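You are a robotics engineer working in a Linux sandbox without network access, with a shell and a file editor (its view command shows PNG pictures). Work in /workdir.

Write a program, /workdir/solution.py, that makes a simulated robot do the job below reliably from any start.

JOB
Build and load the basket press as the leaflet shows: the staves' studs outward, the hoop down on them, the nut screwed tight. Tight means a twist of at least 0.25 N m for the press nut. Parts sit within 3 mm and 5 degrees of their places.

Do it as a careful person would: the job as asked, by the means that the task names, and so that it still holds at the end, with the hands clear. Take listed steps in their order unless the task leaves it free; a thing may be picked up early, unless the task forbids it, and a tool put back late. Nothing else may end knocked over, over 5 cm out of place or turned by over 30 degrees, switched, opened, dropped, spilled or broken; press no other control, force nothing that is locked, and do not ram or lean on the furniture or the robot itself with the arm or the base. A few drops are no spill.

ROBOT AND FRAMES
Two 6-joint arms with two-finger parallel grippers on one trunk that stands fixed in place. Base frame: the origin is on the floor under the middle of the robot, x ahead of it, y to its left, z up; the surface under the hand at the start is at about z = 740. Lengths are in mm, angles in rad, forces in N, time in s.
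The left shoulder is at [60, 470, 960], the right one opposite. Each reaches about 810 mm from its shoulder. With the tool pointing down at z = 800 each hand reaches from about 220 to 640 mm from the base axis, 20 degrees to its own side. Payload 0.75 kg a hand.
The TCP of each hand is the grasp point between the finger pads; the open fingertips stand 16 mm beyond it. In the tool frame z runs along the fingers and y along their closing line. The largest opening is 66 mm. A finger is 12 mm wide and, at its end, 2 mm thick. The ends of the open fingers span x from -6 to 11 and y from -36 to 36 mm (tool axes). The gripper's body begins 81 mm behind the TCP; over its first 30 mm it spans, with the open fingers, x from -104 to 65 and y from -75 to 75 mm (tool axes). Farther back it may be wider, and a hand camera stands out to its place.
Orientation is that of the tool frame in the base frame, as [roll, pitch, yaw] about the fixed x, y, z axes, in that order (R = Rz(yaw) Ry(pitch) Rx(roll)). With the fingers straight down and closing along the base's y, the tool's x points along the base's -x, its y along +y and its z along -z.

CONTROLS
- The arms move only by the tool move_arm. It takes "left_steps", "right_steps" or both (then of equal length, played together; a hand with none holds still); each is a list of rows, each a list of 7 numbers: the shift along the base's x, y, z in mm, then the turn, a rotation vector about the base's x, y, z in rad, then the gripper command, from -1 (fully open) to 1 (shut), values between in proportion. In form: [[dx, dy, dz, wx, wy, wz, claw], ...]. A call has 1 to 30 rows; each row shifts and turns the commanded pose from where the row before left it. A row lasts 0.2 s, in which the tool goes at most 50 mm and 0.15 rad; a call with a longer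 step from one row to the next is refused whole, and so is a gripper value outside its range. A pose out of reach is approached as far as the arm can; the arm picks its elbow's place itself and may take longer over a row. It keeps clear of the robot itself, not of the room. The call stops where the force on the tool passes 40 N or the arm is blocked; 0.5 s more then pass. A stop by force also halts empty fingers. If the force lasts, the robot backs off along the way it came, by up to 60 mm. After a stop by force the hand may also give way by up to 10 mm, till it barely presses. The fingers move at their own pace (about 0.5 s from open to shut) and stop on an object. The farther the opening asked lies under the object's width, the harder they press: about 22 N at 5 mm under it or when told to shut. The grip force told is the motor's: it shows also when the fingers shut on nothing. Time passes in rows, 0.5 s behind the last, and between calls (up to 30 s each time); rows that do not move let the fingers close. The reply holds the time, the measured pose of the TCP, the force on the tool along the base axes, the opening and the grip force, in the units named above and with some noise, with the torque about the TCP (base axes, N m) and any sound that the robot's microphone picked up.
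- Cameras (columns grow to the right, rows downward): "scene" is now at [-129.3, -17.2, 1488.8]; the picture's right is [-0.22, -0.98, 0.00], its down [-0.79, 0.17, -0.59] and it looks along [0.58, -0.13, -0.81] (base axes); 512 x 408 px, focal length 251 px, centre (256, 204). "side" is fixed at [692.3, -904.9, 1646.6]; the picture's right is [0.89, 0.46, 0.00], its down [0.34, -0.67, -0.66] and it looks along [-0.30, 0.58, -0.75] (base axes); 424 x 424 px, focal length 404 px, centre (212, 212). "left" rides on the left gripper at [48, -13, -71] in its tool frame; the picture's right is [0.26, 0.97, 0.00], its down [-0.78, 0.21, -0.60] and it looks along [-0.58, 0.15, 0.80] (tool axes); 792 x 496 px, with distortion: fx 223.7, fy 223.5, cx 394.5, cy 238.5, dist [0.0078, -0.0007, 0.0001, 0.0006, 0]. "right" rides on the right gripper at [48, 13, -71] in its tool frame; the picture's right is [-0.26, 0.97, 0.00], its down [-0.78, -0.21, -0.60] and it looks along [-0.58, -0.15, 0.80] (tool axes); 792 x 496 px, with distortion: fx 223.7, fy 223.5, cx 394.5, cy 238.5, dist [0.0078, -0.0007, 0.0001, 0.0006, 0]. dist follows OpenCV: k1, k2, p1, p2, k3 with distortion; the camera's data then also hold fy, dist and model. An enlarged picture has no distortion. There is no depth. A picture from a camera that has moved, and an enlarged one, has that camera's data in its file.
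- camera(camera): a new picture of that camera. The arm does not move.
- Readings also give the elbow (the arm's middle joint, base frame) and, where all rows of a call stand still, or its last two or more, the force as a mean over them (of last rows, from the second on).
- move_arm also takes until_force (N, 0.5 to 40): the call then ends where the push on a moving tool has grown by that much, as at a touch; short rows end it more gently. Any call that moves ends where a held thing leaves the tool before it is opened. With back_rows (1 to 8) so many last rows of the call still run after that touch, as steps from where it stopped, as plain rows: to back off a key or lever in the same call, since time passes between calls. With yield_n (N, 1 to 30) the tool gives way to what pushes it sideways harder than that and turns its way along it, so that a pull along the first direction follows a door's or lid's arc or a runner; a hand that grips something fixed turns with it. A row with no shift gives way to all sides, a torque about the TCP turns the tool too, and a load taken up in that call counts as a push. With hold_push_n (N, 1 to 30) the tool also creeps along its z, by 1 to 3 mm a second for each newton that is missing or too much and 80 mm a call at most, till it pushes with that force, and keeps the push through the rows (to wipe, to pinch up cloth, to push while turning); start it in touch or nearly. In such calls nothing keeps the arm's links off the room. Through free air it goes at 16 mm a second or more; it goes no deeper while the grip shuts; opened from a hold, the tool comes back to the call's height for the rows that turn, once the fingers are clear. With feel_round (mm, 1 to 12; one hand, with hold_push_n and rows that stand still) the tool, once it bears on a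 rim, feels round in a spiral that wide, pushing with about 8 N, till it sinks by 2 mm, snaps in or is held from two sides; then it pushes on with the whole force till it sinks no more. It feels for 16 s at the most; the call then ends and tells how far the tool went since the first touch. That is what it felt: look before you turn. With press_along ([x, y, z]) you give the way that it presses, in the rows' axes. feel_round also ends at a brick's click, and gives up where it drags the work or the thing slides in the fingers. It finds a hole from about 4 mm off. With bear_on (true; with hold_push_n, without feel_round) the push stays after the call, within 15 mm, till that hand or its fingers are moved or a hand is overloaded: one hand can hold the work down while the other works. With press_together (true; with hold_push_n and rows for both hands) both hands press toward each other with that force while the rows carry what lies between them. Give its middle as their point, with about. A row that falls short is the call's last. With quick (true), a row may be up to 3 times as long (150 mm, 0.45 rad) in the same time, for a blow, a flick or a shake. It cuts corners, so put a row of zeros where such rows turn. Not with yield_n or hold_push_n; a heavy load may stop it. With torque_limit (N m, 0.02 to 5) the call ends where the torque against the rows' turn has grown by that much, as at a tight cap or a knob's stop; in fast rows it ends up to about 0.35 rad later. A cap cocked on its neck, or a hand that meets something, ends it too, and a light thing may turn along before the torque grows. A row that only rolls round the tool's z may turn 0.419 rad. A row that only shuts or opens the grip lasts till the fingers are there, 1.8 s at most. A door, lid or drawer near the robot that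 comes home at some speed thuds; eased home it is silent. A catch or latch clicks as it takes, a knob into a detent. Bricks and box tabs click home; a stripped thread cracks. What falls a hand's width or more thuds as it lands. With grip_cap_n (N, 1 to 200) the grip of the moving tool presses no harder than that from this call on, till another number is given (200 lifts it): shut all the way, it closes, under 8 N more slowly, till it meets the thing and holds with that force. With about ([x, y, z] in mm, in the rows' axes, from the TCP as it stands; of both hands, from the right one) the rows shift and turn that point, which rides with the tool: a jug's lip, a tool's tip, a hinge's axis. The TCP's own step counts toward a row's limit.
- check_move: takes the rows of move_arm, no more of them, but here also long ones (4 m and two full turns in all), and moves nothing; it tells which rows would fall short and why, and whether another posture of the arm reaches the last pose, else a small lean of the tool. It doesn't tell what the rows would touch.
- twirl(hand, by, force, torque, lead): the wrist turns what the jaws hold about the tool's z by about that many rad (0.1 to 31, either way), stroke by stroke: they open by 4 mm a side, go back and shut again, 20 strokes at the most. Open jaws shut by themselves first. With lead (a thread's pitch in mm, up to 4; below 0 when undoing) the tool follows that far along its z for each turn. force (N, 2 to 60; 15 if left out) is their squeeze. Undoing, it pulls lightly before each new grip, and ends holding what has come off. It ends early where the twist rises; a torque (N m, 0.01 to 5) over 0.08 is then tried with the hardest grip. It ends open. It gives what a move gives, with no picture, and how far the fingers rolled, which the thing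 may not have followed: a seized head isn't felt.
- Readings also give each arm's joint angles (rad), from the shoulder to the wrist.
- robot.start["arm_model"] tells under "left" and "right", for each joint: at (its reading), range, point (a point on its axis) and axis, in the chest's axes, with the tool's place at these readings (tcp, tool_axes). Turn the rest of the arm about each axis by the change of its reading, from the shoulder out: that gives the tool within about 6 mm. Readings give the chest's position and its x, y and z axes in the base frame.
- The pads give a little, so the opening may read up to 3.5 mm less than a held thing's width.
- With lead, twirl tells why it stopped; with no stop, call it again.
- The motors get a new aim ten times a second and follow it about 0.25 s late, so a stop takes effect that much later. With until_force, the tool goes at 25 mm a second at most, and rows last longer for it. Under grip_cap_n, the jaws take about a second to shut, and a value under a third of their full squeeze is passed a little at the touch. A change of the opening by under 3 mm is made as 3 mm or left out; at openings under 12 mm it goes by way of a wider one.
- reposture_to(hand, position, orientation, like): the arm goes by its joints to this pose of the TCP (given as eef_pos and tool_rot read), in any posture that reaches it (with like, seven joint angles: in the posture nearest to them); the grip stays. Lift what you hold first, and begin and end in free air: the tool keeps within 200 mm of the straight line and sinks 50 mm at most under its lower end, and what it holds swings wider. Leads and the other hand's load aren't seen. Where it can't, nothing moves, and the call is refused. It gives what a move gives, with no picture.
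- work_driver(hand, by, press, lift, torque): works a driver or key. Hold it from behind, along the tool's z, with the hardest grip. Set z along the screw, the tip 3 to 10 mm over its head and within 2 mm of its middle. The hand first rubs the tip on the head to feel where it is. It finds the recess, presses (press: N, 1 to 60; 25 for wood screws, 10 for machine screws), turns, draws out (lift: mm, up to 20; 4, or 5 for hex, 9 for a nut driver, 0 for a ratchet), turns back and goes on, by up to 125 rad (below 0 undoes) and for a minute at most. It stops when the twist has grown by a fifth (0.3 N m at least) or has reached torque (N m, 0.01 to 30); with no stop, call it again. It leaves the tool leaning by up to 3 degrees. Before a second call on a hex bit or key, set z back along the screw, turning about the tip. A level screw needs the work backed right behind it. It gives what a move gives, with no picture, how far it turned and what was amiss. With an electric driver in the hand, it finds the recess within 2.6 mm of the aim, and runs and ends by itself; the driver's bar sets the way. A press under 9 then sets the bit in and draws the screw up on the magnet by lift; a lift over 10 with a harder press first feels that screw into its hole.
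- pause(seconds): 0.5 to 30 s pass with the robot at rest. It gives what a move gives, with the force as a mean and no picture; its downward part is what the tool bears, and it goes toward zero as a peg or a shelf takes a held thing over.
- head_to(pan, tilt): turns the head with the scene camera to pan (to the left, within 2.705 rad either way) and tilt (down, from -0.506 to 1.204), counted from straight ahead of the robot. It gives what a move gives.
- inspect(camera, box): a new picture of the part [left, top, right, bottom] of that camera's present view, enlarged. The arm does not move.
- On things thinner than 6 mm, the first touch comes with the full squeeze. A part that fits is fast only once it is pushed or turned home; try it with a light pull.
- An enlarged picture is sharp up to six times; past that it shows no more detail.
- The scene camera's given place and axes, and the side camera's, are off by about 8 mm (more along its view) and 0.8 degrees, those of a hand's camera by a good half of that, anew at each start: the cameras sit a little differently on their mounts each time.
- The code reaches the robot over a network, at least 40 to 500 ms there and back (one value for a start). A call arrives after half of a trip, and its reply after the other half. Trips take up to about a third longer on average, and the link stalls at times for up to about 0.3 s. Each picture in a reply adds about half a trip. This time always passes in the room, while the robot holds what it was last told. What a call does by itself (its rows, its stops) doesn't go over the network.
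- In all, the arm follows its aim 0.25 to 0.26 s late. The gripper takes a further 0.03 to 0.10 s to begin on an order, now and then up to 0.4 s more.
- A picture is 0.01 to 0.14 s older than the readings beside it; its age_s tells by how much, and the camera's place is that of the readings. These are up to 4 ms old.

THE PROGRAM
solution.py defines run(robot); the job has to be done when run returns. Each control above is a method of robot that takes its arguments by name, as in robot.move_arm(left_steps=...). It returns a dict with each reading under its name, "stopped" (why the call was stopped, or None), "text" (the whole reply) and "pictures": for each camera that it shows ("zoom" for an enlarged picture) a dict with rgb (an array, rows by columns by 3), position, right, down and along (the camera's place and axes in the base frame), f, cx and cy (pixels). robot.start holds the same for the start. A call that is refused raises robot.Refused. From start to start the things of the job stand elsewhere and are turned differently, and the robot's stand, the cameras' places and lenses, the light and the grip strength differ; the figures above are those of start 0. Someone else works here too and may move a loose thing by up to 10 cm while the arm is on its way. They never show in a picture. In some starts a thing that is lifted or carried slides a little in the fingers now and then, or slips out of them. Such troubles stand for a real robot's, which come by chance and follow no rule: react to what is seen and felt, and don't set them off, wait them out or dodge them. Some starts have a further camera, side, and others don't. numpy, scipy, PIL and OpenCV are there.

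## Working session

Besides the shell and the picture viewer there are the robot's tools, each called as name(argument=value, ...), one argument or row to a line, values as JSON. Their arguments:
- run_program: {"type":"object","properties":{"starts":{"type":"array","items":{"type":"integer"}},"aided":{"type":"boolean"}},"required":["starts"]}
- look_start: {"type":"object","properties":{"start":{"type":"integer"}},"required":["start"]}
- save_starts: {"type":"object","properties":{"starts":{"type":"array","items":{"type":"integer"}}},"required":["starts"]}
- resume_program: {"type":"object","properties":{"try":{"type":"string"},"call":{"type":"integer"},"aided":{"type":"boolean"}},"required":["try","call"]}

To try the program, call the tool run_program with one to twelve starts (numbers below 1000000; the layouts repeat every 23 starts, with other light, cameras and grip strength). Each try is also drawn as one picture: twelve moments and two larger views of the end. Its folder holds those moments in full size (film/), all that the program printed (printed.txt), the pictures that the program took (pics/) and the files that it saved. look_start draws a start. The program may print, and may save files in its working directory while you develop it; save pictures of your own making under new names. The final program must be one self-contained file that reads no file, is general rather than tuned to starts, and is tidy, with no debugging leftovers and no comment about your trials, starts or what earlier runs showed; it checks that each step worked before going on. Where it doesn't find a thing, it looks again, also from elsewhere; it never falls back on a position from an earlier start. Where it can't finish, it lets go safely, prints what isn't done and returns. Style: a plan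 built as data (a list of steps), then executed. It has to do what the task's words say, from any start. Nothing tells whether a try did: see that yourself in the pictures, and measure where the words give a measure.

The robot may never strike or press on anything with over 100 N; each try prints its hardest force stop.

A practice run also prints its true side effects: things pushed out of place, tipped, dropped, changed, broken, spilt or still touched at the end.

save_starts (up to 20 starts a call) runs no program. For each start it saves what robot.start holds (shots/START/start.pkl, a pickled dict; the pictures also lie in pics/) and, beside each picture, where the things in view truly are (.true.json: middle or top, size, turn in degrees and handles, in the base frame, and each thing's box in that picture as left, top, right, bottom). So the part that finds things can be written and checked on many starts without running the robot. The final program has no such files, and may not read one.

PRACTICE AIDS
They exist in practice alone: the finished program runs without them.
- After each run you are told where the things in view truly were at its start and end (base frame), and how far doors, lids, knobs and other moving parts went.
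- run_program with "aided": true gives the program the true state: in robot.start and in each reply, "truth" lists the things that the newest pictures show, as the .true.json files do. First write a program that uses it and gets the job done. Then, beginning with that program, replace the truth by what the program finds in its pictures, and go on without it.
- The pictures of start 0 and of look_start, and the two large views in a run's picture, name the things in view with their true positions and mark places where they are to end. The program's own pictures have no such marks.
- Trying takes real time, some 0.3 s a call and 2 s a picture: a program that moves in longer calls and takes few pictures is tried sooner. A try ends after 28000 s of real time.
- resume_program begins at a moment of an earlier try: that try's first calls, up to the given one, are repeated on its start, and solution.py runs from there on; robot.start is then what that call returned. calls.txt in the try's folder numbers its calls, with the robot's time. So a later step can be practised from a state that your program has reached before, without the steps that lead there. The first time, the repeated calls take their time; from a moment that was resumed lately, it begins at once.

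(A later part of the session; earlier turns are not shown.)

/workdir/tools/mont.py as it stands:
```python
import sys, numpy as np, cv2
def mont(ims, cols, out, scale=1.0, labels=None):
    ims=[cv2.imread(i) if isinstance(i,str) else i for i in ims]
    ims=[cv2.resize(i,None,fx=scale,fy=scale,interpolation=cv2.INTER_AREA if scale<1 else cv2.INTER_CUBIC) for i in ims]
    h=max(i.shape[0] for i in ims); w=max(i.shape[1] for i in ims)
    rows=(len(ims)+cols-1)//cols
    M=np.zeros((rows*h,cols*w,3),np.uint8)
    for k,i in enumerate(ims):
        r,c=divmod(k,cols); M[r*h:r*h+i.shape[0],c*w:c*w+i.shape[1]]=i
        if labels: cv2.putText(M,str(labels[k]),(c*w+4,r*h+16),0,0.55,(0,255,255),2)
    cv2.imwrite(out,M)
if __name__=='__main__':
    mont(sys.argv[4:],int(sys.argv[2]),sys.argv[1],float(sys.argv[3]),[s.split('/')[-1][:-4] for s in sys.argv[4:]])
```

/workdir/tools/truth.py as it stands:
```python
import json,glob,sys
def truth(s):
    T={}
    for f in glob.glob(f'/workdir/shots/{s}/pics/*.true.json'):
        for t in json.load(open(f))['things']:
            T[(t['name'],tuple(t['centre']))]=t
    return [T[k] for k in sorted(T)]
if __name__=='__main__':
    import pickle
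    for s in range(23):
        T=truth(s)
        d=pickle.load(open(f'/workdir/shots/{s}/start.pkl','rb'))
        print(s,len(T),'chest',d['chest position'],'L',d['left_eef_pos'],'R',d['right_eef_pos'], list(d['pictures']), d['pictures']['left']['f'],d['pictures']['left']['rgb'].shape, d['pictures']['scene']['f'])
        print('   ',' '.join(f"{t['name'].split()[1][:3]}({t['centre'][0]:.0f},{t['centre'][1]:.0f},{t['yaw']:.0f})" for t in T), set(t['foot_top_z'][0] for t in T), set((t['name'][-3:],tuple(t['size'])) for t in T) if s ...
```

run_program(
  starts=[0],
)

```text
start 0: the program ran to its end; ended at 134 s after 124 calls; force stops 0; side effects: none; picture: runs/004_start0/film.png
truly, at the start (base frame, mm): oak stave middle [308.0, 195.0, 792.0], turned -113.0 degrees; oak stave middle [306.0, 292.0, 792.0], turned 86.0 degrees; oak stave middle [524.0, -269.0, 792.0], turned 156.0 degrees; oak stave middle [520.0, -189.0, 792.0], turned 50.0 degrees; oak stave middle [243.0, 203.0, 792.0], turned -15.0 degrees; oak stave middle [534.0, 56.0, 792.0], turned 10.0 degrees; oak stave middle [232.0, -226.0, 792.0], turned -169.0 degrees; oak stave middle [468.0, -326.0, 792.0], turned 54.0 degrees; iron hoop middle [488.0, -524.0, 748.0], turned -27.0 degrees; pomace parcel middle [456.0, -104.0, 780.0], turned 126.0 degrees; half board middle [280.0, -364.0, 753.0], turned -55.0 degrees; press block middle [271.0, -708.0, 753.0], turned 79.0 degrees; pomace parcel middle [312.0, 92.0, 780.0], turned -75.0 degrees; half board middle [259.0, -561.0, 753.0], turned -21.0 degrees; press block middle [420.0, -699.0, 753.0], turned -32.0 degrees; press nut middle [236.0, -14.0, 756.0], turned 87.0 degrees
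truly, at the end (base frame, mm): oak stave middle [308.0, 195.0, 792.0], turned -113.0 degrees; oak stave middle [306.0, 292.0, 792.0], turned 86.0 degrees; oak stave middle [524.0, -269.0, 792.0], turned 156.0 degrees; oak stave middle [520.0, -189.0, 792.0], turned 50.0 degrees; oak stave middle [243.0, 203.0, 792.0], turned -15.0 degrees; oak stave middle [534.0, 56.0, 792.0], turned 10.0 degrees; oak stave middle [232.0, -226.0, 792.0], turned -169.0 degrees; oak stave middle [468.0, -326.0, 792.0], turned 54.0 degrees; iron hoop middle [488.0, -524.0, 748.0], turned -27.0 degrees; pomace parcel middle [456.0, -104.0, 780.0], turned 126.0 degrees; half board middle [280.0, -364.0, 753.0], turned -55.0 degrees; press block middle [271.0, -708.0, 753.0], turned 79.0 degrees; pomace parcel middle [312.0, 92.0, 780.0], turned -75.0 degrees; half board middle [259.0, -561.0, 753.0], turned -21.0 degrees; press block middle [420.0, -699.0, 753.0], turned -32.0 degrees; press nut middle [236.0, -14.0, 756.0], turned 87.0 degrees
675, -0.012, 0.0, 1.511, 0.002, 1.658, 0.688] 0.33
[0.   0.   0.   0.   0.   0.01] 1 -> 120.1 [334.4, -249.8, 1082.2] [-3.133, -0.014, 3.14] [-1.5, -0.8, -2.5] [0.675, -0.012, 0.0, 1.511, 0.002, 1.658, 0.675] 0.47
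[  0   0 -50   0   0   0] 5 -> 122.0 [333.7, -250.1, 1032.9] [-3.133, -0.014, -3.141] [2.2, 1.7, 2.1] [0.675, -0.012, 0.0, 1.677, 0.002, 1.492, 0.674] 0.56
[0 0 0 0 0 0] 1 -> 123.0 [333.7, -250.1, 1032.7] [-3.133, -0.014, -3.141] [1.5, 1.1, 1.1] [0.675, -0.012, 0.0, 1.679, 0.002, 1.492, 0.674] 0.28
[ 0  0 50  0  0  0] 5 -> 124.8 [334.3, -249.7, 1079.8] [-3.133, -0.014, -3.141] [-1.3, -0.7, -2.3] [0.675, -0.012, 0.0, 1.522, 0.002, 1.649, 0.674] 0.63
[0 0 0 0 0 0] 1 -> 125.9 [334.3, -249.7, 1080.2] [-3.133, -0.014, -3.141] [-0.1, -1.0, -1.2] [0.675, -0.012, 0.0, 1.52, 0.002, 1.651, 0.674] 0.32
[  0   0 -50   0   0   0] 5 -> 127.7 [334.4, -249.7, 1034.5] [-3.134, -0.011, -3.141] [2.0, 0.4, 1.5] [0.675, -0.014, 0.0, 1.672, 0.002, 1.496, 0.674] 0.70
[0 0 0 0 0 0] 1 -> 128.7 [334.3, -249.7, 1034.2] [-3.134, -0.011, -3.141] [1.6, 1.2, 2.1] [0.675, -0.014, 0.0, 1.674, 0.002, 1.494, 0.674] 0.29
[ 0  0 50  0  0  0] 5 -> 130.6 [334.0, -250.1, 1078.9] [-3.131, -0.016, 3.141] [-1.5, -1.2, -1.2] [0.675, -0.014, 0.0, 1.525, 0.002, 1.649, 0.674] 0.56
[0 0 0 0 0 0] 1 -> 131.6 [334.3, -250.0, 1079.7] [-3.131, -0.014, 3.141] [-0.6, -1.2, -1.5] [0.675, -0.014, 0.0, 1.522, 0.002, 1.651, 0.674] 0.31
taken 0.7867252826690674
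2.51 times; it has an f, cx and cy of its own 0.7028632164001465
{'position': array([ 287. , -236.7, 1151.3]), 'right': array([ 0.2563,  0.9665, -0.0139]), 'down': array([ 0.7838, -0.1993,  0.5881]), 'along': array([ 0.5657, -0.1617, -0.8087]), 'f': 560.6, 'cx': 307.6, 'cy': 544.3, 'age_s': 0.022, 'rgb': (498, 792, 3)} dict_keys(['stopped', 'text', '2.51 times; it has an f, cx and cy of its own', 'pictures'])
5.00 times; it has an f, cx and cy of its own
{'position': array([ 287. , -236.7, 1151.4]), 'right': array([ 0.2563,  0.9665, -0.0138]), 'down': array([ 0.7837, -0.1994,  0.5882]), 'along': array([ 0.5658, -0.1616, -0.8086]), 'f': 1118.0, 'cx': 219.1, 'cy': 790.0, 'age_s': 0.048, 'rgb': (498, 792, 3)}
{'stopped': None, 'text': 'right hand would fall short: row 2, 3 (row 2: the arm is stretched; short by 215.0 mm and 0.0 rad; no clear posture reaches the last pose from here)', 'right hand would fall short': 'row 2, 3 (row 2: the arm is stretched; short by 215.0 mm and 0.0 rad; no clear posture reaches the last pose from here)', 'pictures': {}}
```

```bash
cd /workdir; ls runs/004_start0 . ; head -2 runs/004_start0/printed.txt | cut -c1-600; sed -n '3,125p' runs/004_start0/printed.txt | sed -e 's/ \+/ /g' | awk 'NR<=40 || (NR>52 && NR<=100)' | cut -c1-170
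```

```text
.:
pics
runs
shots
solution.py
start0
tools
v

runs/004_start0:
calls.txt
film
film.png
log.pkl
pics
printed.txt
solution.py
/workdir/runs/004_start0 ['.link', 'solution.py', 'printed.txt', 'pics'] 2
['Refused', 'start']
[ 0 300 0 0 0 0] 10 -> 2.7 [285.3, 349.8, 1086.8] [3.14, -0.005, 3.138] [3.4, -1.5, 0.8] [0.489, -0.335, 0.0, 1.827, 0.002, 1.656, 0.487] 0.87
[0 0 0 0 0 0] 1 -> 3.7 [334.5, -249.9, 1083.2] [-3.135, -0.012, -3.14] [0.3, -0.4, 0.4] [0.675, -0.012, 0.0, 1.51, 0.003, 1.66, 0.672] 0.29
[0 0 0 0 0 0] 1 -> 4.8 [334.5, -249.9, 1083.1] [-3.135, -0.012, -3.14] [-0.6, 0.6, -1.0] [0.674, -0.012, 0.0, 1.51, 0.003, 1.66, 0.672] 0.32
[0 0 0 0 0 0] 5 -> 6.6 [334.5, -249.9, 1083.1] [-3.135, -0.012, -3.14] [1.1, 0.6, -0.1] [0.674, -0.012, 0.0, 1.51, 0.003, 1.658, 0.672] 0.49
[1. 0. 0. 0. 0. 0.] 1 -> 7.6 [334.5, -249.9, 1083.2] [-3.135, -0.012, -3.138] [-0.9, -1.2, 0.5] [0.674, -0.012, 0.0, 1.51, 0.003, 1.66, 0.67] 0.48
[1. 0. 0. 0. 0. 0.] 1 -> 8.7 [334.6, -249.8, 1083.2] [-3.136, -0.012, -3.138] [-0.7, -0.3, -0.8] [0.674, -0.012, 0.0, 1.51, 0.003, 1.658, 0.67] 0.33
[1. 0. 0. 0. 0. 0.] 1 -> 9.7 [335.3, -250.2, 1083.6] [-3.136, -0.012, -3.138] [-2.4, -1.3, -1.0] [0.672, -0.012, 0.0, 1.508, 0.003, 1.658, 0.668] 0.34
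[1. 0. 0. 0. 0. 0.] 1 -> 10.8 [335.8, -250.5, 1083.4] [-3.136, -0.012, -3.138] [-3.0, -1.8, -1.8] [0.67, -0.012, 0.0, 1.508, 0.003, 1.658, 0.667] 0.37
[1. 0. 0. 0. 0. 0.] 1 -> 11.8 [337.3, -251.0, 1082.8] [-3.136, -0.012, -3.138] [-2.7, -1.6, -1.8] [0.667, -0.009, 0.0, 1.506, 0.003, 1.658, 0.663] 0.33
[1. 0. 0. 0. 0. 0.] 1 -> 12.8 [338.3, -250.4, 1083.4] [-3.136, -0.011, -3.138] [-3.3, -1.4, -1.7] [0.667, -0.005, 0.0, 1.501, 0.003, 1.658, 0.663] 0.45
[1. 0. 0. 0. 0. 0.] 1 -> 13.9 [339.3, -250.6, 1083.1] [-3.136, -0.012, -3.138] [-3.2, -1.3, -3.2] [0.665, -0.003, 0.0, 1.499, 0.003, 1.66, 0.661] 0.34
[1. 0. 0. 0. 0. 0.] 1 -> 15.0 [340.5, -249.7, 1083.2] [-3.136, -0.011, -3.138] [-2.3, -1.3, -2.1] [0.665, 0.002, 0.0, 1.492, 0.003, 1.66, 0.661] 0.33
[-1. 0. 0. 0. 0. 0.] 1 -> 16.0 [340.6, -249.6, 1083.2] [-3.136, -0.011, -3.138] [-3.1, -1.6, -1.9] [0.665, 0.002, 0.0, 1.492, 0.003, 1.66, 0.661] 0.29
[-1. 0. 0. 0. 0. 0.] 1 -> 17.0 [340.6, -249.6, 1083.3] [-3.136, -0.011, -3.138] [0.6, -0.9, 0.1] [0.663, 0.002, 0.0, 1.492, 0.003, 1.66, 0.661] 0.31
[-1. 0. 0. 0. 0. 0.] 1 -> 18.1 [340.6, -249.6, 1083.2] [-3.136, -0.011, -3.138] [-0.4, -0.2, -0.2] [0.663, 0.002, 0.0, 1.492, 0.003, 1.66, 0.661] 0.44
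[-1. 0. 0. 0. 0. 0.] 1 -> 19.1 [340.5, -249.8, 1082.9] [-3.136, -0.012, -3.138] [2.1, 0.6, 0.6] [0.663, 0.002, 0.0, 1.492, 0.003, 1.66, 0.661] 0.29
[-1. 0. 0. 0. 0. 0.] 1 -> 20.1 [340.3, -249.9, 1082.7] [-3.136, -0.012, -3.14] [2.5, 1.0, 1.0] [0.663, 0.002, 0.0, 1.494, 0.003, 1.66, 0.661] 0.31
[-1. 0. 0. 0. 0. 0.] 1 -> 21.2 [339.4, -249.9, 1081.4] [-3.133, -0.016, -3.14] [3.4, 2.1, 1.9] [0.665, 0.002, 0.0, 1.497, 0.003, 1.66, 0.663] 0.31
[-1. 0. 0. 0. 0. 0.] 1 -> 22.2 [338.2, -250.0, 1080.3] [-3.129, -0.019, -3.14] [3.2, 2.2, 1.5] [0.667, 0.002, 0.0, 1.503, 0.003, 1.66, 0.665] 0.31
[-1. 0. 0. 0. 0. 0.] 1 -> 23.2 [338.1, -250.0, 1080.2] [-3.129, -0.019, -3.14] [2.9, 1.6, 1.9] [0.667, 0.0, 0.0, 1.504, 0.003, 1.66, 0.665] 0.57
[-1. 0. 0. 0. 0. 0.] 1 -> 24.3 [337.2, -250.1, 1080.4] [-3.131, -0.019, -3.14] [3.4, 2.5, 1.5] [0.668, -0.002, 0.0, 1.504, 0.003, 1.66, 0.667] 0.31
[-1. 0. 0. 0. 0. 0.] 1 -> 25.3 [336.2, -250.0, 1079.7] [-3.129, -0.021, -3.14] [3.1, 2.1, 1.6] [0.67, -0.003, 0.0, 1.51, 0.003, 1.66, 0.668] 0.32
[-1. 0. 0. 0. 0. 0.] 1 -> 26.3 [334.8, -250.0, 1079.9] [-3.129, -0.021, -3.14] [3.2, 2.6, 1.4] [0.674, -0.005, 0.0, 1.513, 0.003, 1.66, 0.67] 0.31
[-1. 0. 0. 0. 0. 0.] 1 -> 27.3 [334.1, -249.7, 1080.3] [-3.129, -0.021, -3.14] [2.5, 2.8, 1.8] [0.675, -0.009, 0.0, 1.515, 0.003, 1.66, 0.672] 0.33
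[1. 0. 0. 0. 0. 0.] 1 -> 28.4 [333.6, -249.3, 1080.3] [-3.129, -0.021, -3.14] [2.6, 2.0, 0.1] [0.677, -0.009, 0.0, 1.515, 0.003, 1.66, 0.674] 0.46
[1. 0. 0. 0. 0. 0.] 1 -> 29.4 [333.6, -249.6, 1080.4] [-3.129, -0.021, -3.14] [1.3, 0.4, -0.2] [0.677, -0.009, 0.0, 1.515, 0.003, 1.66, 0.674] 0.28
[1. 0. 0. 0. 0. 0.] 1 -> 30.4 [333.6, -249.6, 1080.5] [-3.129, -0.019, -3.14] [0.5, 1.1, -1.3] [0.677, -0.009, 0.0, 1.515, 0.003, 1.66, 0.674] 0.30
[1. 0. 0. 0. 0. 0.] 1 -> 31.6 [333.7, -249.6, 1080.6] [-3.129, -0.019, -3.136] [-1.5, -0.8, -0.5] [0.677, -0.009, 0.0, 1.515, 0.003, 1.66, 0.672] 0.32
[0. 1. 0. 0. 0. 0.] 1 -> 32.7 [333.8, -249.6, 1080.8] [-3.131, -0.019, -3.136] [-1.6, -1.8, -1.4] [0.677, -0.01, 0.0, 1.513, 0.003, 1.66, 0.672] 0.31
[0. 1. 0. 0. 0. 0.] 1 -> 33.7 [333.7, -249.3, 1081.2] [-3.131, -0.019, -3.138] [-0.9, -1.1, -0.1] [0.677, -0.01, 0.0, 1.513, 0.003, 1.66, 0.672] 0.43
[0. 1. 0. 0. 0. 0.] 1 -> 34.7 [334.0, -249.1, 1081.9] [-3.133, -0.015, -3.14] [-1.3, -1.1, -1.7] [0.677, -0.01, 0.0, 1.511, 0.003, 1.66, 0.674] 0.33
[0. 1. 0. 0. 0. 0.] 1 -> 35.8 [333.7, -248.0, 1082.0] [-3.133, -0.015, -3.14] [-2.0, -1.6, -1.8] [0.679, -0.009, 0.0, 1.51, 0.003, 1.66, 0.677] 0.36
[0. 1. 0. 0. 0. 0.] 1 -> 36.8 [333.5, -247.3, 1083.0] [-3.135, -0.014, -3.14] [-2.8, -2.5, -0.5] [0.682, -0.009, 0.0, 1.506, 0.003, 1.66, 0.679] 0.34
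[0. 1. 0. 0. 0. 0.] 1 -> 37.9 [334.6, -245.7, 1083.4] [-3.136, -0.011, -3.14] [-2.2, -2.1, -1.8] [0.682, -0.005, 0.0, 1.499, 0.003, 1.66, 0.681] 0.31
[0. 1. 0. 0. 0. 0.] 1 -> 38.9 [334.5, -244.8, 1083.2] [-3.135, -0.012, -3.139] [-3.1, -2.7, -1.9] [0.686, -0.003, 0.0, 1.497, 0.003, 1.66, 0.684] 0.49
[0. 1. 0. 0. 0. 0.] 1 -> 39.9 [335.4, -244.0, 1083.9] [-3.136, -0.011, -3.14] [-1.9, -2.2, -2.6] [0.686, 0.0, 0.0, 1.492, 0.003, 1.662, 0.684] 0.32
[ 0. -1. 0. 0. 0. 0.] 1 -> 41.0 [335.5, -243.9, 1084.1] [-3.136, -0.011, -3.14] [-2.3, -2.6, -2.0] [0.686, 0.0, 0.0, 1.491, 0.003, 1.662, 0.684] 0.31
[ 0. -1. 0. 0. 0. 0.] 1 -> 42.1 [335.5, -243.8, 1084.2] [-3.136, -0.011, -3.14] [-0.3, 0.0, 0.1] [0.686, 0.0, 0.0, 1.491, 0.003, 1.662, 0.684] 0.36
[ 0. -1. 0. 0. 0. 0.] 1 -> 43.2 [335.5, -243.8, 1084.1] [-3.136, -0.011, -3.14] [1.6, -0.2, 0.1] [0.686, 0.0, 0.0, 1.491, 0.003, 1.662, 0.684] 0.32
[ 0. -1. 0. 0. 0. 0.] 1 -> 44.4 [335.4, -244.0, 1083.8] [-3.136, -0.011, -3.138] [1.7, 1.3, 1.3] [0.686, 0.0, 0.0, 1.492, 0.003, 1.662, 0.682] 0.50
[0. 0. 1. 0. 0. 0.] 1 -> 57.8 [335.5, -251.0, 1080.9] [-3.13, -0.019, -3.14] [-0.8, -0.6, -1.6] [0.67, -0.009, 0.0, 1.511, 0.003, 1.662, 0.667] 0.29
[0. 0. 1. 0. 0. 0.] 1 -> 58.8 [335.5, -251.1, 1081.1] [-3.13, -0.019, -3.14] [-1.0, -0.3, -2.6] [0.67, -0.009, 0.0, 1.511, 0.003, 1.662, 0.667] 0.32
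[0. 0. 1. 0. 0. 0.] 1 -> 59.8 [335.7, -250.8, 1082.6] [-3.131, -0.017, -3.14] [-0.6, -1.1, -2.3] [0.67, -0.009, 0.0, 1.506, 0.003, 1.665, 0.667] 0.51
[0. 0. 1. 0. 0. 0.] 1 -> 60.9 [335.7, -250.8, 1084.3] [-3.131, -0.017, -3.14] [-1.1, -1.8, -1.1] [0.67, -0.009, 0.0, 1.501, 0.003, 1.669, 0.667] 0.33
[0. 0. 1. 0. 0. 0.] 1 -> 61.9 [335.3, -250.8, 1084.7] [-3.131, -0.017, -3.14] [-1.2, -0.8, -2.6] [0.67, -0.009, 0.0, 1.499, 0.003, 1.672, 0.668] 0.31
[0. 0. 1. 0. 0. 0.] 1 -> 62.9 [334.8, -250.7, 1086.1] [-3.131, -0.017, -3.14] [-0.6, -1.4, -2.6] [0.672, -0.009, 0.0, 1.494, 0.003, 1.676, 0.668] 0.30
[0. 0. 1. 0. 0. 0.] 1 -> 64.0 [335.2, -250.5, 1087.0] [-3.133, -0.016, -3.14] [-2.0, -0.9, -1.7] [0.672, -0.009, 0.0, 1.492, 0.003, 1.677, 0.668] 0.36
[0. 0. 1. 0. 0. 0.] 1 -> 65.0 [334.9, -250.6, 1088.4] [-3.131, -0.017, -3.14] [-1.4, -0.8, -1.8] [0.672, -0.009, 0.0, 1.485, 0.003, 1.684, 0.668] 0.50
[ 0. 0. -1. 0. 0. 0.] 1 -> 66.1 [334.9, -250.6, 1088.6] [-3.131, -0.017, -3.14] [0.6, -0.3, 0.2] [0.672, -0.009, 0.0, 1.485, 0.003, 1.684, 0.668] 0.34
[ 0. 0. -1. 0. 0. 0.] 1 -> 67.1 [334.9, -250.6, 1088.7] [-3.131, -0.017, -3.14] [1.1, 1.1, 0.4] [0.672, -0.009, 0.0, 1.485, 0.003, 1.684, 0.668] 0.34
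[ 0. 0. -1. 0. 0. 0.] 1 -> 68.2 [335.2, -250.3, 1088.6] [-3.133, -0.016, -3.14] [0.5, 0.1, 0.4] [0.672, -0.009, 0.0, 1.485, 0.003, 1.682, 0.668] 0.34
[ 0. 0. -1. 0. 0. 0.] 1 -> 69.2 [335.6, -250.0, 1088.0] [-3.134, -0.014, -3.14] [0.8, -0.1, 1.6] [0.672, -0.009, 0.0, 1.489, 0.003, 1.677, 0.668] 0.33
[ 0. 0. -1. 0. 0. 0.] 1 -> 70.3 [335.8, -249.8, 1087.6] [-3.134, -0.012, -3.14] [1.3, 1.3, 1.7] [0.672, -0.009, 0.0, 1.491, 0.003, 1.674, 0.668] 0.47
[ 0. 0. -1. 0. 0. 0.] 1 -> 71.3 [335.9, -249.8, 1086.2] [-3.134, -0.012, -3.138] [0.8, 0.8, 2.0] [0.672, -0.009, 0.0, 1.494, 0.003, 1.67, 0.668] 0.26
[ 0. 0. -1. 0. 0. 0.] 1 -> 72.3 [336.0, -249.8, 1085.3] [-3.134, -0.012, -3.138] [1.7, 1.8, 2.3] [0.672, -0.009, 0.0, 1.497, 0.003, 1.667, 0.668] 0.32
[ 0. 0. -1. 0. 0. 0.] 1 -> 73.3 [336.0, -249.8, 1084.9] [-3.134, -0.012, -3.138] [0.3, 1.2, 2.1] [0.672, -0.009, 0.0, 1.499, 0.003, 1.667, 0.668] 0.31
[ 0. 0. -1. 0. 0. 0.] 1 -> 74.3 [335.9, -249.7, 1083.2] [-3.135, -0.014, -3.138] [1.6, 1.2, 2.0] [0.672, -0.009, 0.0, 1.504, 0.003, 1.662, 0.668] 0.32
[ 0. 0. -1. 0. 0. 0.] 1 -> 75.4 [335.8, -249.8, 1082.2] [-3.135, -0.014, -3.138] [1.5, 1.7, 1.8] [0.672, -0.009, 0.0, 1.508, 0.003, 1.658, 0.668] 0.48
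[ 0. 0. -1. 0. 0. 0.] 1 -> 76.4 [335.8, -249.8, 1081.2] [-3.135, -0.014, -3.138] [1.5, 0.5, 1.8] [0.672, -0.009, 0.0, 1.511, 0.003, 1.655, 0.668] 0.30
[ 0. 0. -1. 0. 0. 0.] 1 -> 77.5 [335.8, -249.9, 1080.2] [-3.135, -0.014, -3.138] [1.1, 0.5, 2.0] [0.672, -0.009, 0.0, 1.515, 0.003, 1.653, 0.668] 0.31
[0. 0. 1. 0. 0. 0.] 1 -> 78.6 [335.7, -250.1, 1079.8] [-3.133, -0.014, -3.138] [2.8, 1.8, 2.3] [0.672, -0.009, 0.0, 1.517, 0.003, 1.651, 0.668] 0.34
[0. 0. 1. 0. 0. 0.] 1 -> 79.7 [335.6, -250.1, 1079.8] [-3.133, -0.016, -3.138] [0.2, -0.2, -1.6] [0.672, -0.009, 0.0, 1.517, 0.003, 1.651, 0.668] 0.30
[0. 0. 1. 0. 0. 0.] 1 -> 80.7 [335.4, -250.3, 1079.9] [-3.133, -0.016, -3.138] [-0.7, -0.5, -0.8] [0.672, -0.009, 0.0, 1.517, 0.003, 1.653, 0.668] 0.40
[0. 0. 1. 0. 0. 0.] 1 -> 81.7 [335.0, -250.5, 1080.2] [-3.131, -0.017, -3.138] [-1.1, 0.6, -2.7] [0.672, -0.009, 0.0, 1.515, 0.003, 1.658, 0.668] 0.26
[0. 0. 0. 0.01 0. 0. ] 1 -> 82.8 [335.4, -250.0, 1080.4] [-3.133, -0.016, -3.138] [1.1, 1.3, 0.5] [0.672, -0.009, 0.0, 1.515, 0.003, 1.655, 0.668] 0.31
[0. 0. 0. 0.01 0. 0. ] 1 -> 83.8 [336.0, -249.0, 1080.5] [3.136, -0.019, -3.138] [2.6, 3.5, 2.1] [0.667, -0.01, 0.0, 1.515, 0.016, 1.649, 0.663] 0.32
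[0. 0. 0. 0.01 0. 0. ] 1 -> 84.9 [336.2, -248.6, 1080.0] [3.134, -0.017, -3.136] [3.3, 1.8, 1.4] [0.667, -0.01, 0.0, 1.517, 0.017, 1.644, 0.661] 0.33
[ 0. 0. 0. -0.01 0. 0. ] 1 -> 85.9 [336.2, -248.7, 1080.1] [3.134, -0.017, -3.136] [3.8, 1.7, 1.2] [0.667, -0.01, 0.0, 1.518, 0.017, 1.644, 0.661] 0.49
[ 0. 0. 0. -0.01 0. 0. ] 1 -> 87.0 [336.3, -249.6, 1080.0] [3.14, -0.016, -3.138] [0.9, -0.1, -0.9] [0.667, -0.01, 0.0, 1.518, 0.01, 1.646, 0.663] 0.35
[ 0. 0. 0. -0.01 0. 0. ] 1 -> 88.0 [336.1, -250.4, 1080.0] [-3.138, -0.014, -3.138] [0.3, -0.3, -1.3] [0.668, -0.01, 0.0, 1.518, 0.005, 1.649, 0.665] 0.31
[ 0. 0. 0. -0.01 0. 0. ] 1 -> 89.0 [334.8, -251.4, 1081.0] [-3.123, -0.012, -3.14] [-1.9, -0.6, -2.7] [0.677, -0.01, 0.0, 1.515, -0.007, 1.66, 0.672] 0.32
[ 0. 0. 0. -0.01 0. 0. ] 1 -> 90.2 [334.6, -251.5, 1082.5] [-3.117, -0.009, -3.14] [-2.0, -3.0, -1.9] [0.681, -0.01, 0.0, 1.51, -0.012, 1.665, 0.677] 0.32
[ 0. 0. 0. -0.01 0. 0. ] 1 -> 91.2 [334.4, -251.7, 1082.7] [-3.108, -0.014, 3.141] [-2.9, -2.2, -1.6] [0.682, -0.005, 0.0, 1.504, -0.017, 1.676, 0.681] 0.49
[0. 0. 0. 0.01 0. 0. ] 1 -> 92.2 [334.5, -251.1, 1083.1] [-3.108, -0.014, 3.141] [0.3, 0.4, 0.6] [0.682, -0.003, 0.0, 1.499, -0.016, 1.677, 0.681] 0.33
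[0. 0. 0. 0.01 0. 0. ] 1 -> 93.3 [334.6, -249.1, 1083.0] [-3.119, -0.014, 3.141] [1.0, 0.1, 1.1] [0.682, -0.003, 0.0, 1.499, -0.009, 1.67, 0.679] 0.29
[0. 0. 0. 0.01 0. 0. ] 1 -> 94.3 [334.9, -248.2, 1082.4] [-3.128, -0.016, -3.14] [2.6, 1.8, 1.7] [0.679, -0.003, 0.0, 1.503, 0.0, 1.665, 0.675] 0.28
[0. 0. 0. 0. 0.01 0. ] 1 -> 95.3 [335.0, -248.4, 1082.0] [-3.129, -0.017, -3.138] [0.7, 1.6, 1.5] [0.677, -0.003, 0.0, 1.503, 0.002, 1.665, 0.674] 0.27
[0. 0. 0. 0. 0.01 0. ] 1 -> 96.4 [334.9, -248.5, 1082.0] [-3.135, -0.022, -3.136] [0.3, -0.1, 0.1] [0.672, -0.003, 0.0, 1.504, 0.01, 1.665, 0.668] 0.44
[0. 0. 0. 0. 0.01 0. ] 1 -> 97.4 [333.5, -249.8, 1082.5] [-3.131, -0.033, -3.135] [-1.7, -0.7, -2.4] [0.672, -0.003, 0.0, 1.501, 0.012, 1.677, 0.665] 0.30
[ 0. 0. 0. 0. -0.01 0. ] 1 -> 98.5 [333.8, -249.7, 1083.0] [-3.132, -0.031, -3.135] [-2.4, -2.5, -1.3] [0.672, -0.003, 0.0, 1.499, 0.012, 1.677, 0.665] 0.31
[ 0. 0. 0. 0. -0.01 0. ] 1 -> 99.7 [334.9, -249.3, 1083.0] [-3.135, -0.025, -3.138] [0.0, 0.9, 1.2] [0.67, -0.003, 0.0, 1.499, 0.01, 1.67, 0.667] 0.43
[ 0. 0. 0. 0. -0.01 0. ] 1 -> 100.8 [335.5, -249.4, 1082.9] [-3.133, -0.021, -3.138] [1.1, 0.2, 1.2] [0.67, -0.003, 0.0, 1.499, 0.007, 1.669, 0.667] 0.36
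[ 0. 0. 0. 0. -0.01 0. ] 1 -> 101.9 [336.3, -248.9, 1080.4] [-3.129, -0.014, -3.138] [3.7, 2.3, 1.6] [0.675, -0.005, 0.0, 1.508, -0.002, 1.656, 0.672] 0.54
[ 0. 0. 0. 0. -0.01 0. ] 1 -> 102.9 [336.7, -249.0, 1079.9] [-3.126, -0.005, -3.14] [4.0, 2.8, 1.2] [0.679, -0.007, 0.0, 1.513, -0.009, 1.649, 0.675] 0.36
[ 0. 0. 0. 0. -0.01 0. ] 1 -> 104.0 [336.4, -248.8, 1080.2] [-3.124, 0.004, -3.141] [2.7, 1.9, 1.2] [0.684, -0.01, 0.0, 1.517, -0.016, 1.642, 0.681] 0.41
[0. 0. 0. 0. 0.01 0. ] 1 -> 105.1 [336.3, -248.9, 1080.1] [-3.124, 0.006, -3.141] [2.7, 2.0, 1.6] [0.684, -0.012, 0.0, 1.52, -0.016, 1.641, 0.682] 0.38
[0. 0. 0. 0. 0.01 0. ] 1 -> 106.1 [335.8, -248.9, 1079.9] [-3.124, 0.002, -3.141] [-0.3, 0.0, -0.6] [0.684, -0.012, 0.0, 1.52, -0.014, 1.644, 0.682] 0.35
[0. 0. 0. 0. 0.01 0. ] 1 -> 107.1 [333.8, -248.8, 1080.7] [-3.127, -0.009, -3.142] [-1.2, -1.5, -2.1] [0.682, -0.012, 0.0, 1.518, -0.005, 1.653, 0.681] 0.47
```

look_start(
  start=8,
)

```text
time_s: 0.0
left_eef_pos: [277.9, 312.6, 1155.3]
left_tool_rot: [3.135, -0.012, 3.141]
left_ft_force: [0.4, -0.1, -0.8]
left_ft_torque: [0.02, -0.02, 0.02]
left_gripper_width: 66.1
left_finger_force: 0.0
left_joint angles: [0.625, -0.244, 0.0, 1.511, 0.002, 1.888, 0.623]
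left_elbow: [48.0, 478.9, 1265.9]
right_eef_pos: [300.6, -470.3, 1157.3]
right_tool_rot: [-3.14, -0.012, 3.14]
right_ft_force: [0.7, -0.3, 0.6]
right_ft_torque: [0.04, -0.01, -0.02]
right_gripper_width: 66.1
right_finger_force: 0.1
right_joint angles: [0.0, -0.333, 0.0, 1.587, -0.002, 1.901, 0.002]
right_elbow: [18.0, -470.1, 1263.0]
chest position: [-0.1, 0.1, 960.2]
chest axes: [[1.0, 0.0, 0.0], [0.0, 1.0, 0.0], [0.0, 0.0, 1.0]]
head pan, tilt: [-0.113, 0.848]
pictures: runs/005_start8/pics/000_scene.png, runs/005_start8/pics/000_right.png, runs/005_start8/pics/000_left.png, runs/005_start8/pics/000_side.png
```

```bash
cd /workdir; python3 tools/mont.py v/a.png 2 1.3 shots/8/pics/000_side.png shots/6/pics/000_side.png shots/8/pics/000_right.png shots/6/pics/000_right.png shots/8/pics/000_left.png shots/6/pics/000_left.png
```

```text
(no output)
```

View /workdir/v/a.png

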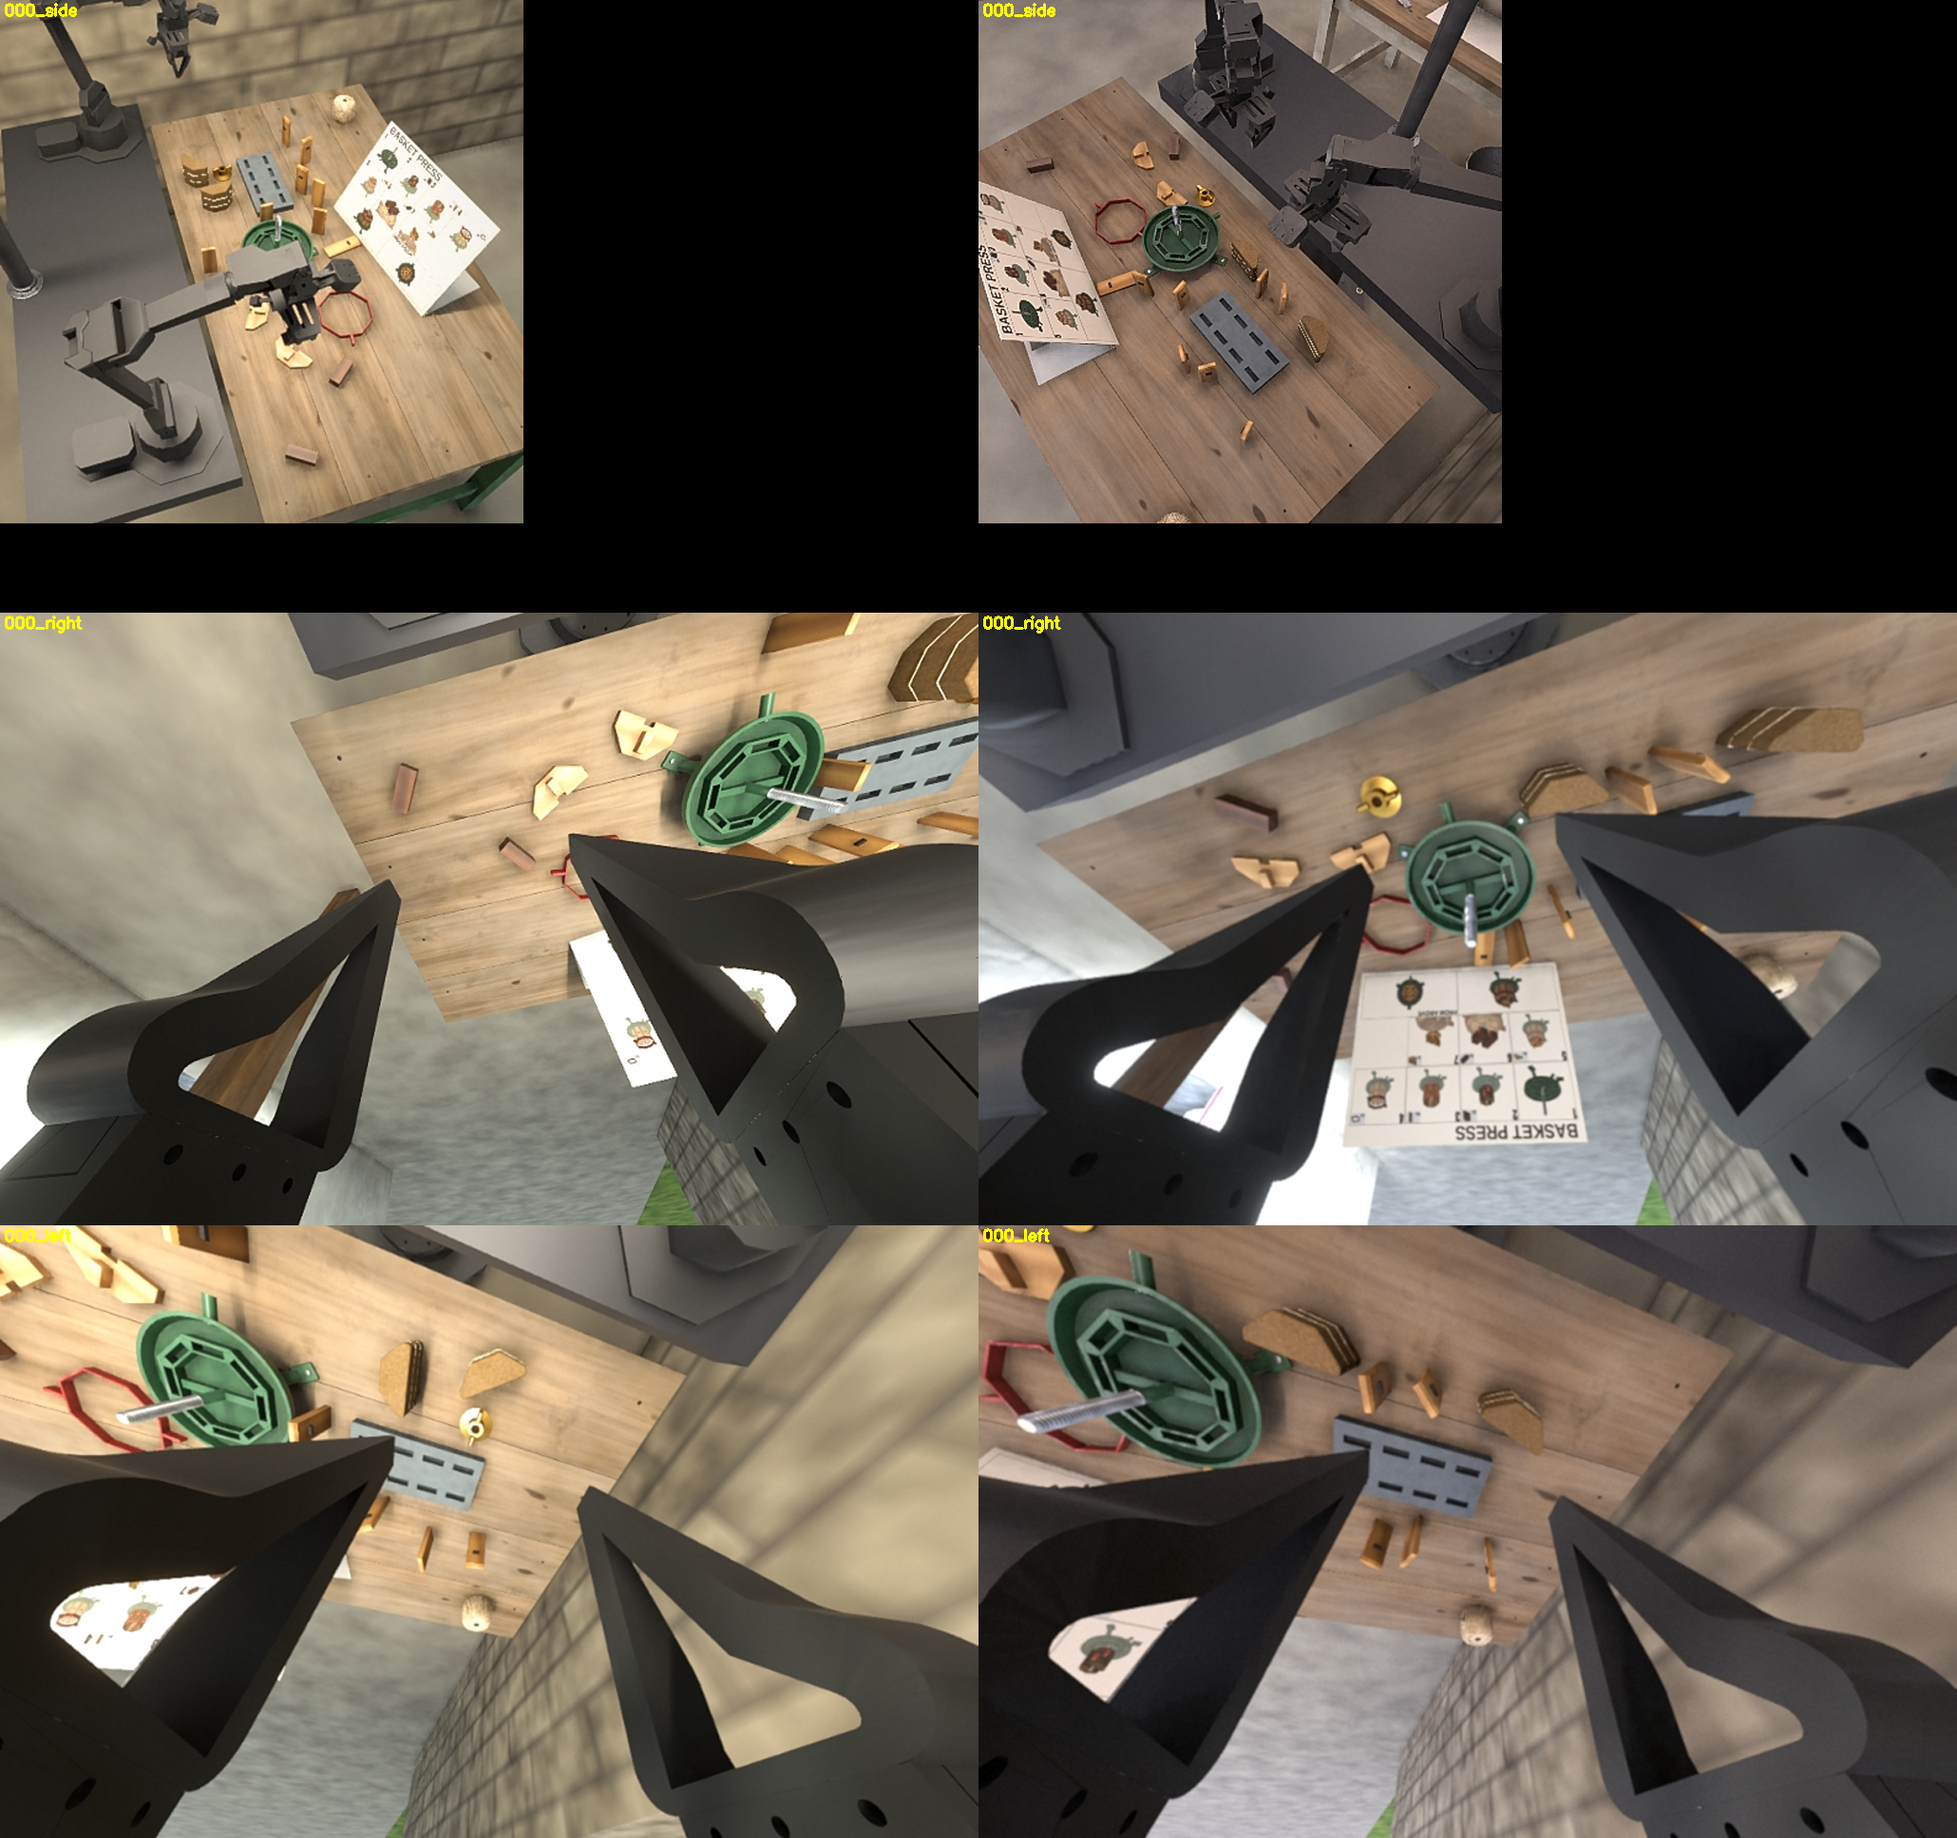

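```bash
cd /workdir; cat > tools/reach0.py <<'E'
import sys,pickle,numpy as np,cv2
sys.path.insert(0,'/workdir/tools')
from truth import truth
for s in range(23):
    d=pickle.load(open(f'/workdir/shots/{s}/start.pkl','rb'))
    out=[]
    for cam in ('scene',):
        p=d['pictures'][cam]; im=p['rgb'].astype(float)
        g=(im[...,1]>1.15*im[...,0])&(im[...,1]>1.08*im[...,2])&(im[...,1]>15)
        v,u=np.nonzero(g)
        ray=p['along']+np.outer((u+.5-p['cx'])/p['f'],p['right'])+np.outer((v+.5-p['cy'])/p['f'],p['down'])
        P=p['position']+ray*((790-p['position'][2])/ray[:,2])[:,None]
        P=P[(P[:,0]>200)&(P[:,0]<680)&(abs(P[:,1])<600)]
        c=np.median(P,0)
        for _ in range(5): c=P[np.linalg.norm(P-c,axis=1)<100].mean(0)
    L=np.array([60,470]);R=np.array([60,-470])
    T=truth(s)
    def dd(t): 
        a,b=np.linalg.norm(t['centre'][:2]-L),np.linalg.norm(t['centre'][:2]-R)
        return f"{t['name'].split()[1][:2]}{'L' if a<b else 'R'}{min(a,b):.0f}"
    print(s,c.round()[:2],'dL %.0f dR %.0f'%(np.linalg.norm(c[:2]-L),np.linalg.norm(c[:2]-R)),' '.join(dd(t) for t in T))
E
python3 tools/reach0.py
```

```text
0 [ 382. -205.] dL 748 dR 417 boR219 boR244 hoR431 stR299 stL324 stL304 stL370 stR433 stR539 stR506 stL629 paL454 paR539 blR318 blR427 nuR489
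1 [ 368. -200.] dL 737 dR 410 boR234 boR471 hoR379 stL380 stL410 stR397 stL495 stR364 stR627 stL636 stL568 paL305 paR535 blR302 blR201 nuR452
2 [ 413. -262.] dL 813 dR 410 boR256 boR344 hoR472 stR373 stR287 stR424 stL478 stR573 stR669 stR576 stL733 paL356 paR525 blR463 blR485 nuL461
3 [ 462. -240.] dL 816 dR 463 boR330 boR363 hoR525 stR351 stL463 stR594 stR605 stL711 stR585 stR692 stL753 paL507 paL441 blR418 blR510 nuR474
4 [ 381. -129.] dL 680 dR 468 boR321 boR242 hoR377 stL481 stL307 stR495 stR406 stR469 stR610 stL662 stL543 paL367 paR584 blR179 blR438 nuL388
5 [418. -78.] dL 654 dR 531 boR329 boR329 hoR531 stL485 stL394 stL541 stL399 stL615 stL612 stL705 stL660 paR425 paL316 blR314 blR545 nuL409
6 [ 436. -154.] dL 728 dR 491 boR284 boR347 hoR473 stL441 stL496 stR643 stR631 stL611 stL569 stL657 stR628 paR540 paL365 blR198 blR545 nuR324
7 [ 439. -103.] dL 687 dR 527 boR352 boR381 hoR577 stL323 stL396 stL399 stL600 stL635 stR643 stL520 stR605 paL249 paL402 blR328 blR218 nuR505
8 [428. -45.] dL 633 dR 562 boR386 boR340 hoR527 stR481 stL548 stL688 stL596 stL544 stL654 stR693 stL601 paL274 paL389 blR278 blR417 nuL350
9 [ 456. -144.] dL 731 dR 512 boR411 boR395 hoR493 stL461 stL433 stR565 stL414 stR648 stL554 stR651 stL655 paL347 paL537 blR319 blR307 nuR529
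10 [ 437. -153.] dL 728 dR 492 boR362 boR292 hoR447 stL335 stR580 stL413 stR549 stL508 stR686 stL599 stL694 paL458 paL355 blR330 blR448 nuR479
11 [ 434. -155.] dL 728 dR 489 boR326 boR267 hoR504 stL326 stL354 stL456 stR610 stR581 stR675 stL618 stL696 paL518 paL437 blR319 blR528 nuR458
12 [484. -42.] dL 665 dR 602 boR433 boR473 hoR649 stL434 stL431 stL400 stR578 stL658 stL571 stL631 stR759 paL518 paL335 blR336 blR301 nuR450
13 [ 421. -210.] dL 770 dR 445 boR278 boR310 hoR457 stL410 stL467 stR434 stL549 stR584 stL464 stL521 stR576 paR504 paL442 blR301 blR384 nuR377
14 [ 438. -150.] dL 726 dR 495 boR217 boR349 hoR442 stR407 stR422 stL348 stL399 stR508 stR680 stL619 stL611 paL431 paL703 blR264 blR474 nuR271
15 [ 463. -208.] dL 788 dR 481 boR334 boR395 hoR556 stL515 stR494 stR424 stL435 stL504 stR614 stR629 stR728 paR567 paR668 blR271 blR553 nuL412
16 [ 479. -150.] dL 748 dR 527 boR346 boR315 hoR480 stR512 stR482 stR600 stL531 stL493 stR668 stL623 stL693 paL370 paL478 blR380 blR480 nuR399
17 [ 439. -242.] dL 806 dR 443 boR376 boR307 hoR492 stL454 stR505 stR356 stL488 stR543 stR650 stL628 stL683 paR304 paR494 blR278 blR550 nuR605
18 [ 442. -176.] dL 750 dR 482 boR263 boR234 hoR450 stR460 stL478 stL394 stR586 stR608 stL674 stR698 stL688 paR375 paL342 blR467 blR572 nuL499
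19 [ 436. -198.] dL 767 dR 464 boR242 boR318 hoR477 stR425 stR375 stL336 stL420 stL462 stR555 stR606 stL630 paL503 paR640 blR342 blR448 nuR464
20 [ 427. -242.] dL 801 dR 432 boR265 boR584 hoR435 stR292 stL404 stL494 stR291 stL466 stR504 stR524 stL609 paR536 paR561 blR362 blR598 nuR456
21 [ 414. -148.] dL 712 dR 478 boR223 boR277 hoR475 stL480 stR489 stR557 stL388 stL410 stR637 stL693 stL622 paL393 paL317 blR218 blR372 nuR429
22 [ 426. -162.] dL 730 dR 479 boR302 boR314 hoR467 stL369 stR528 stL413 stL394 stR631 stR609 stL613 stL666 paR356 paL418 blR321 blR622 nuR535
```

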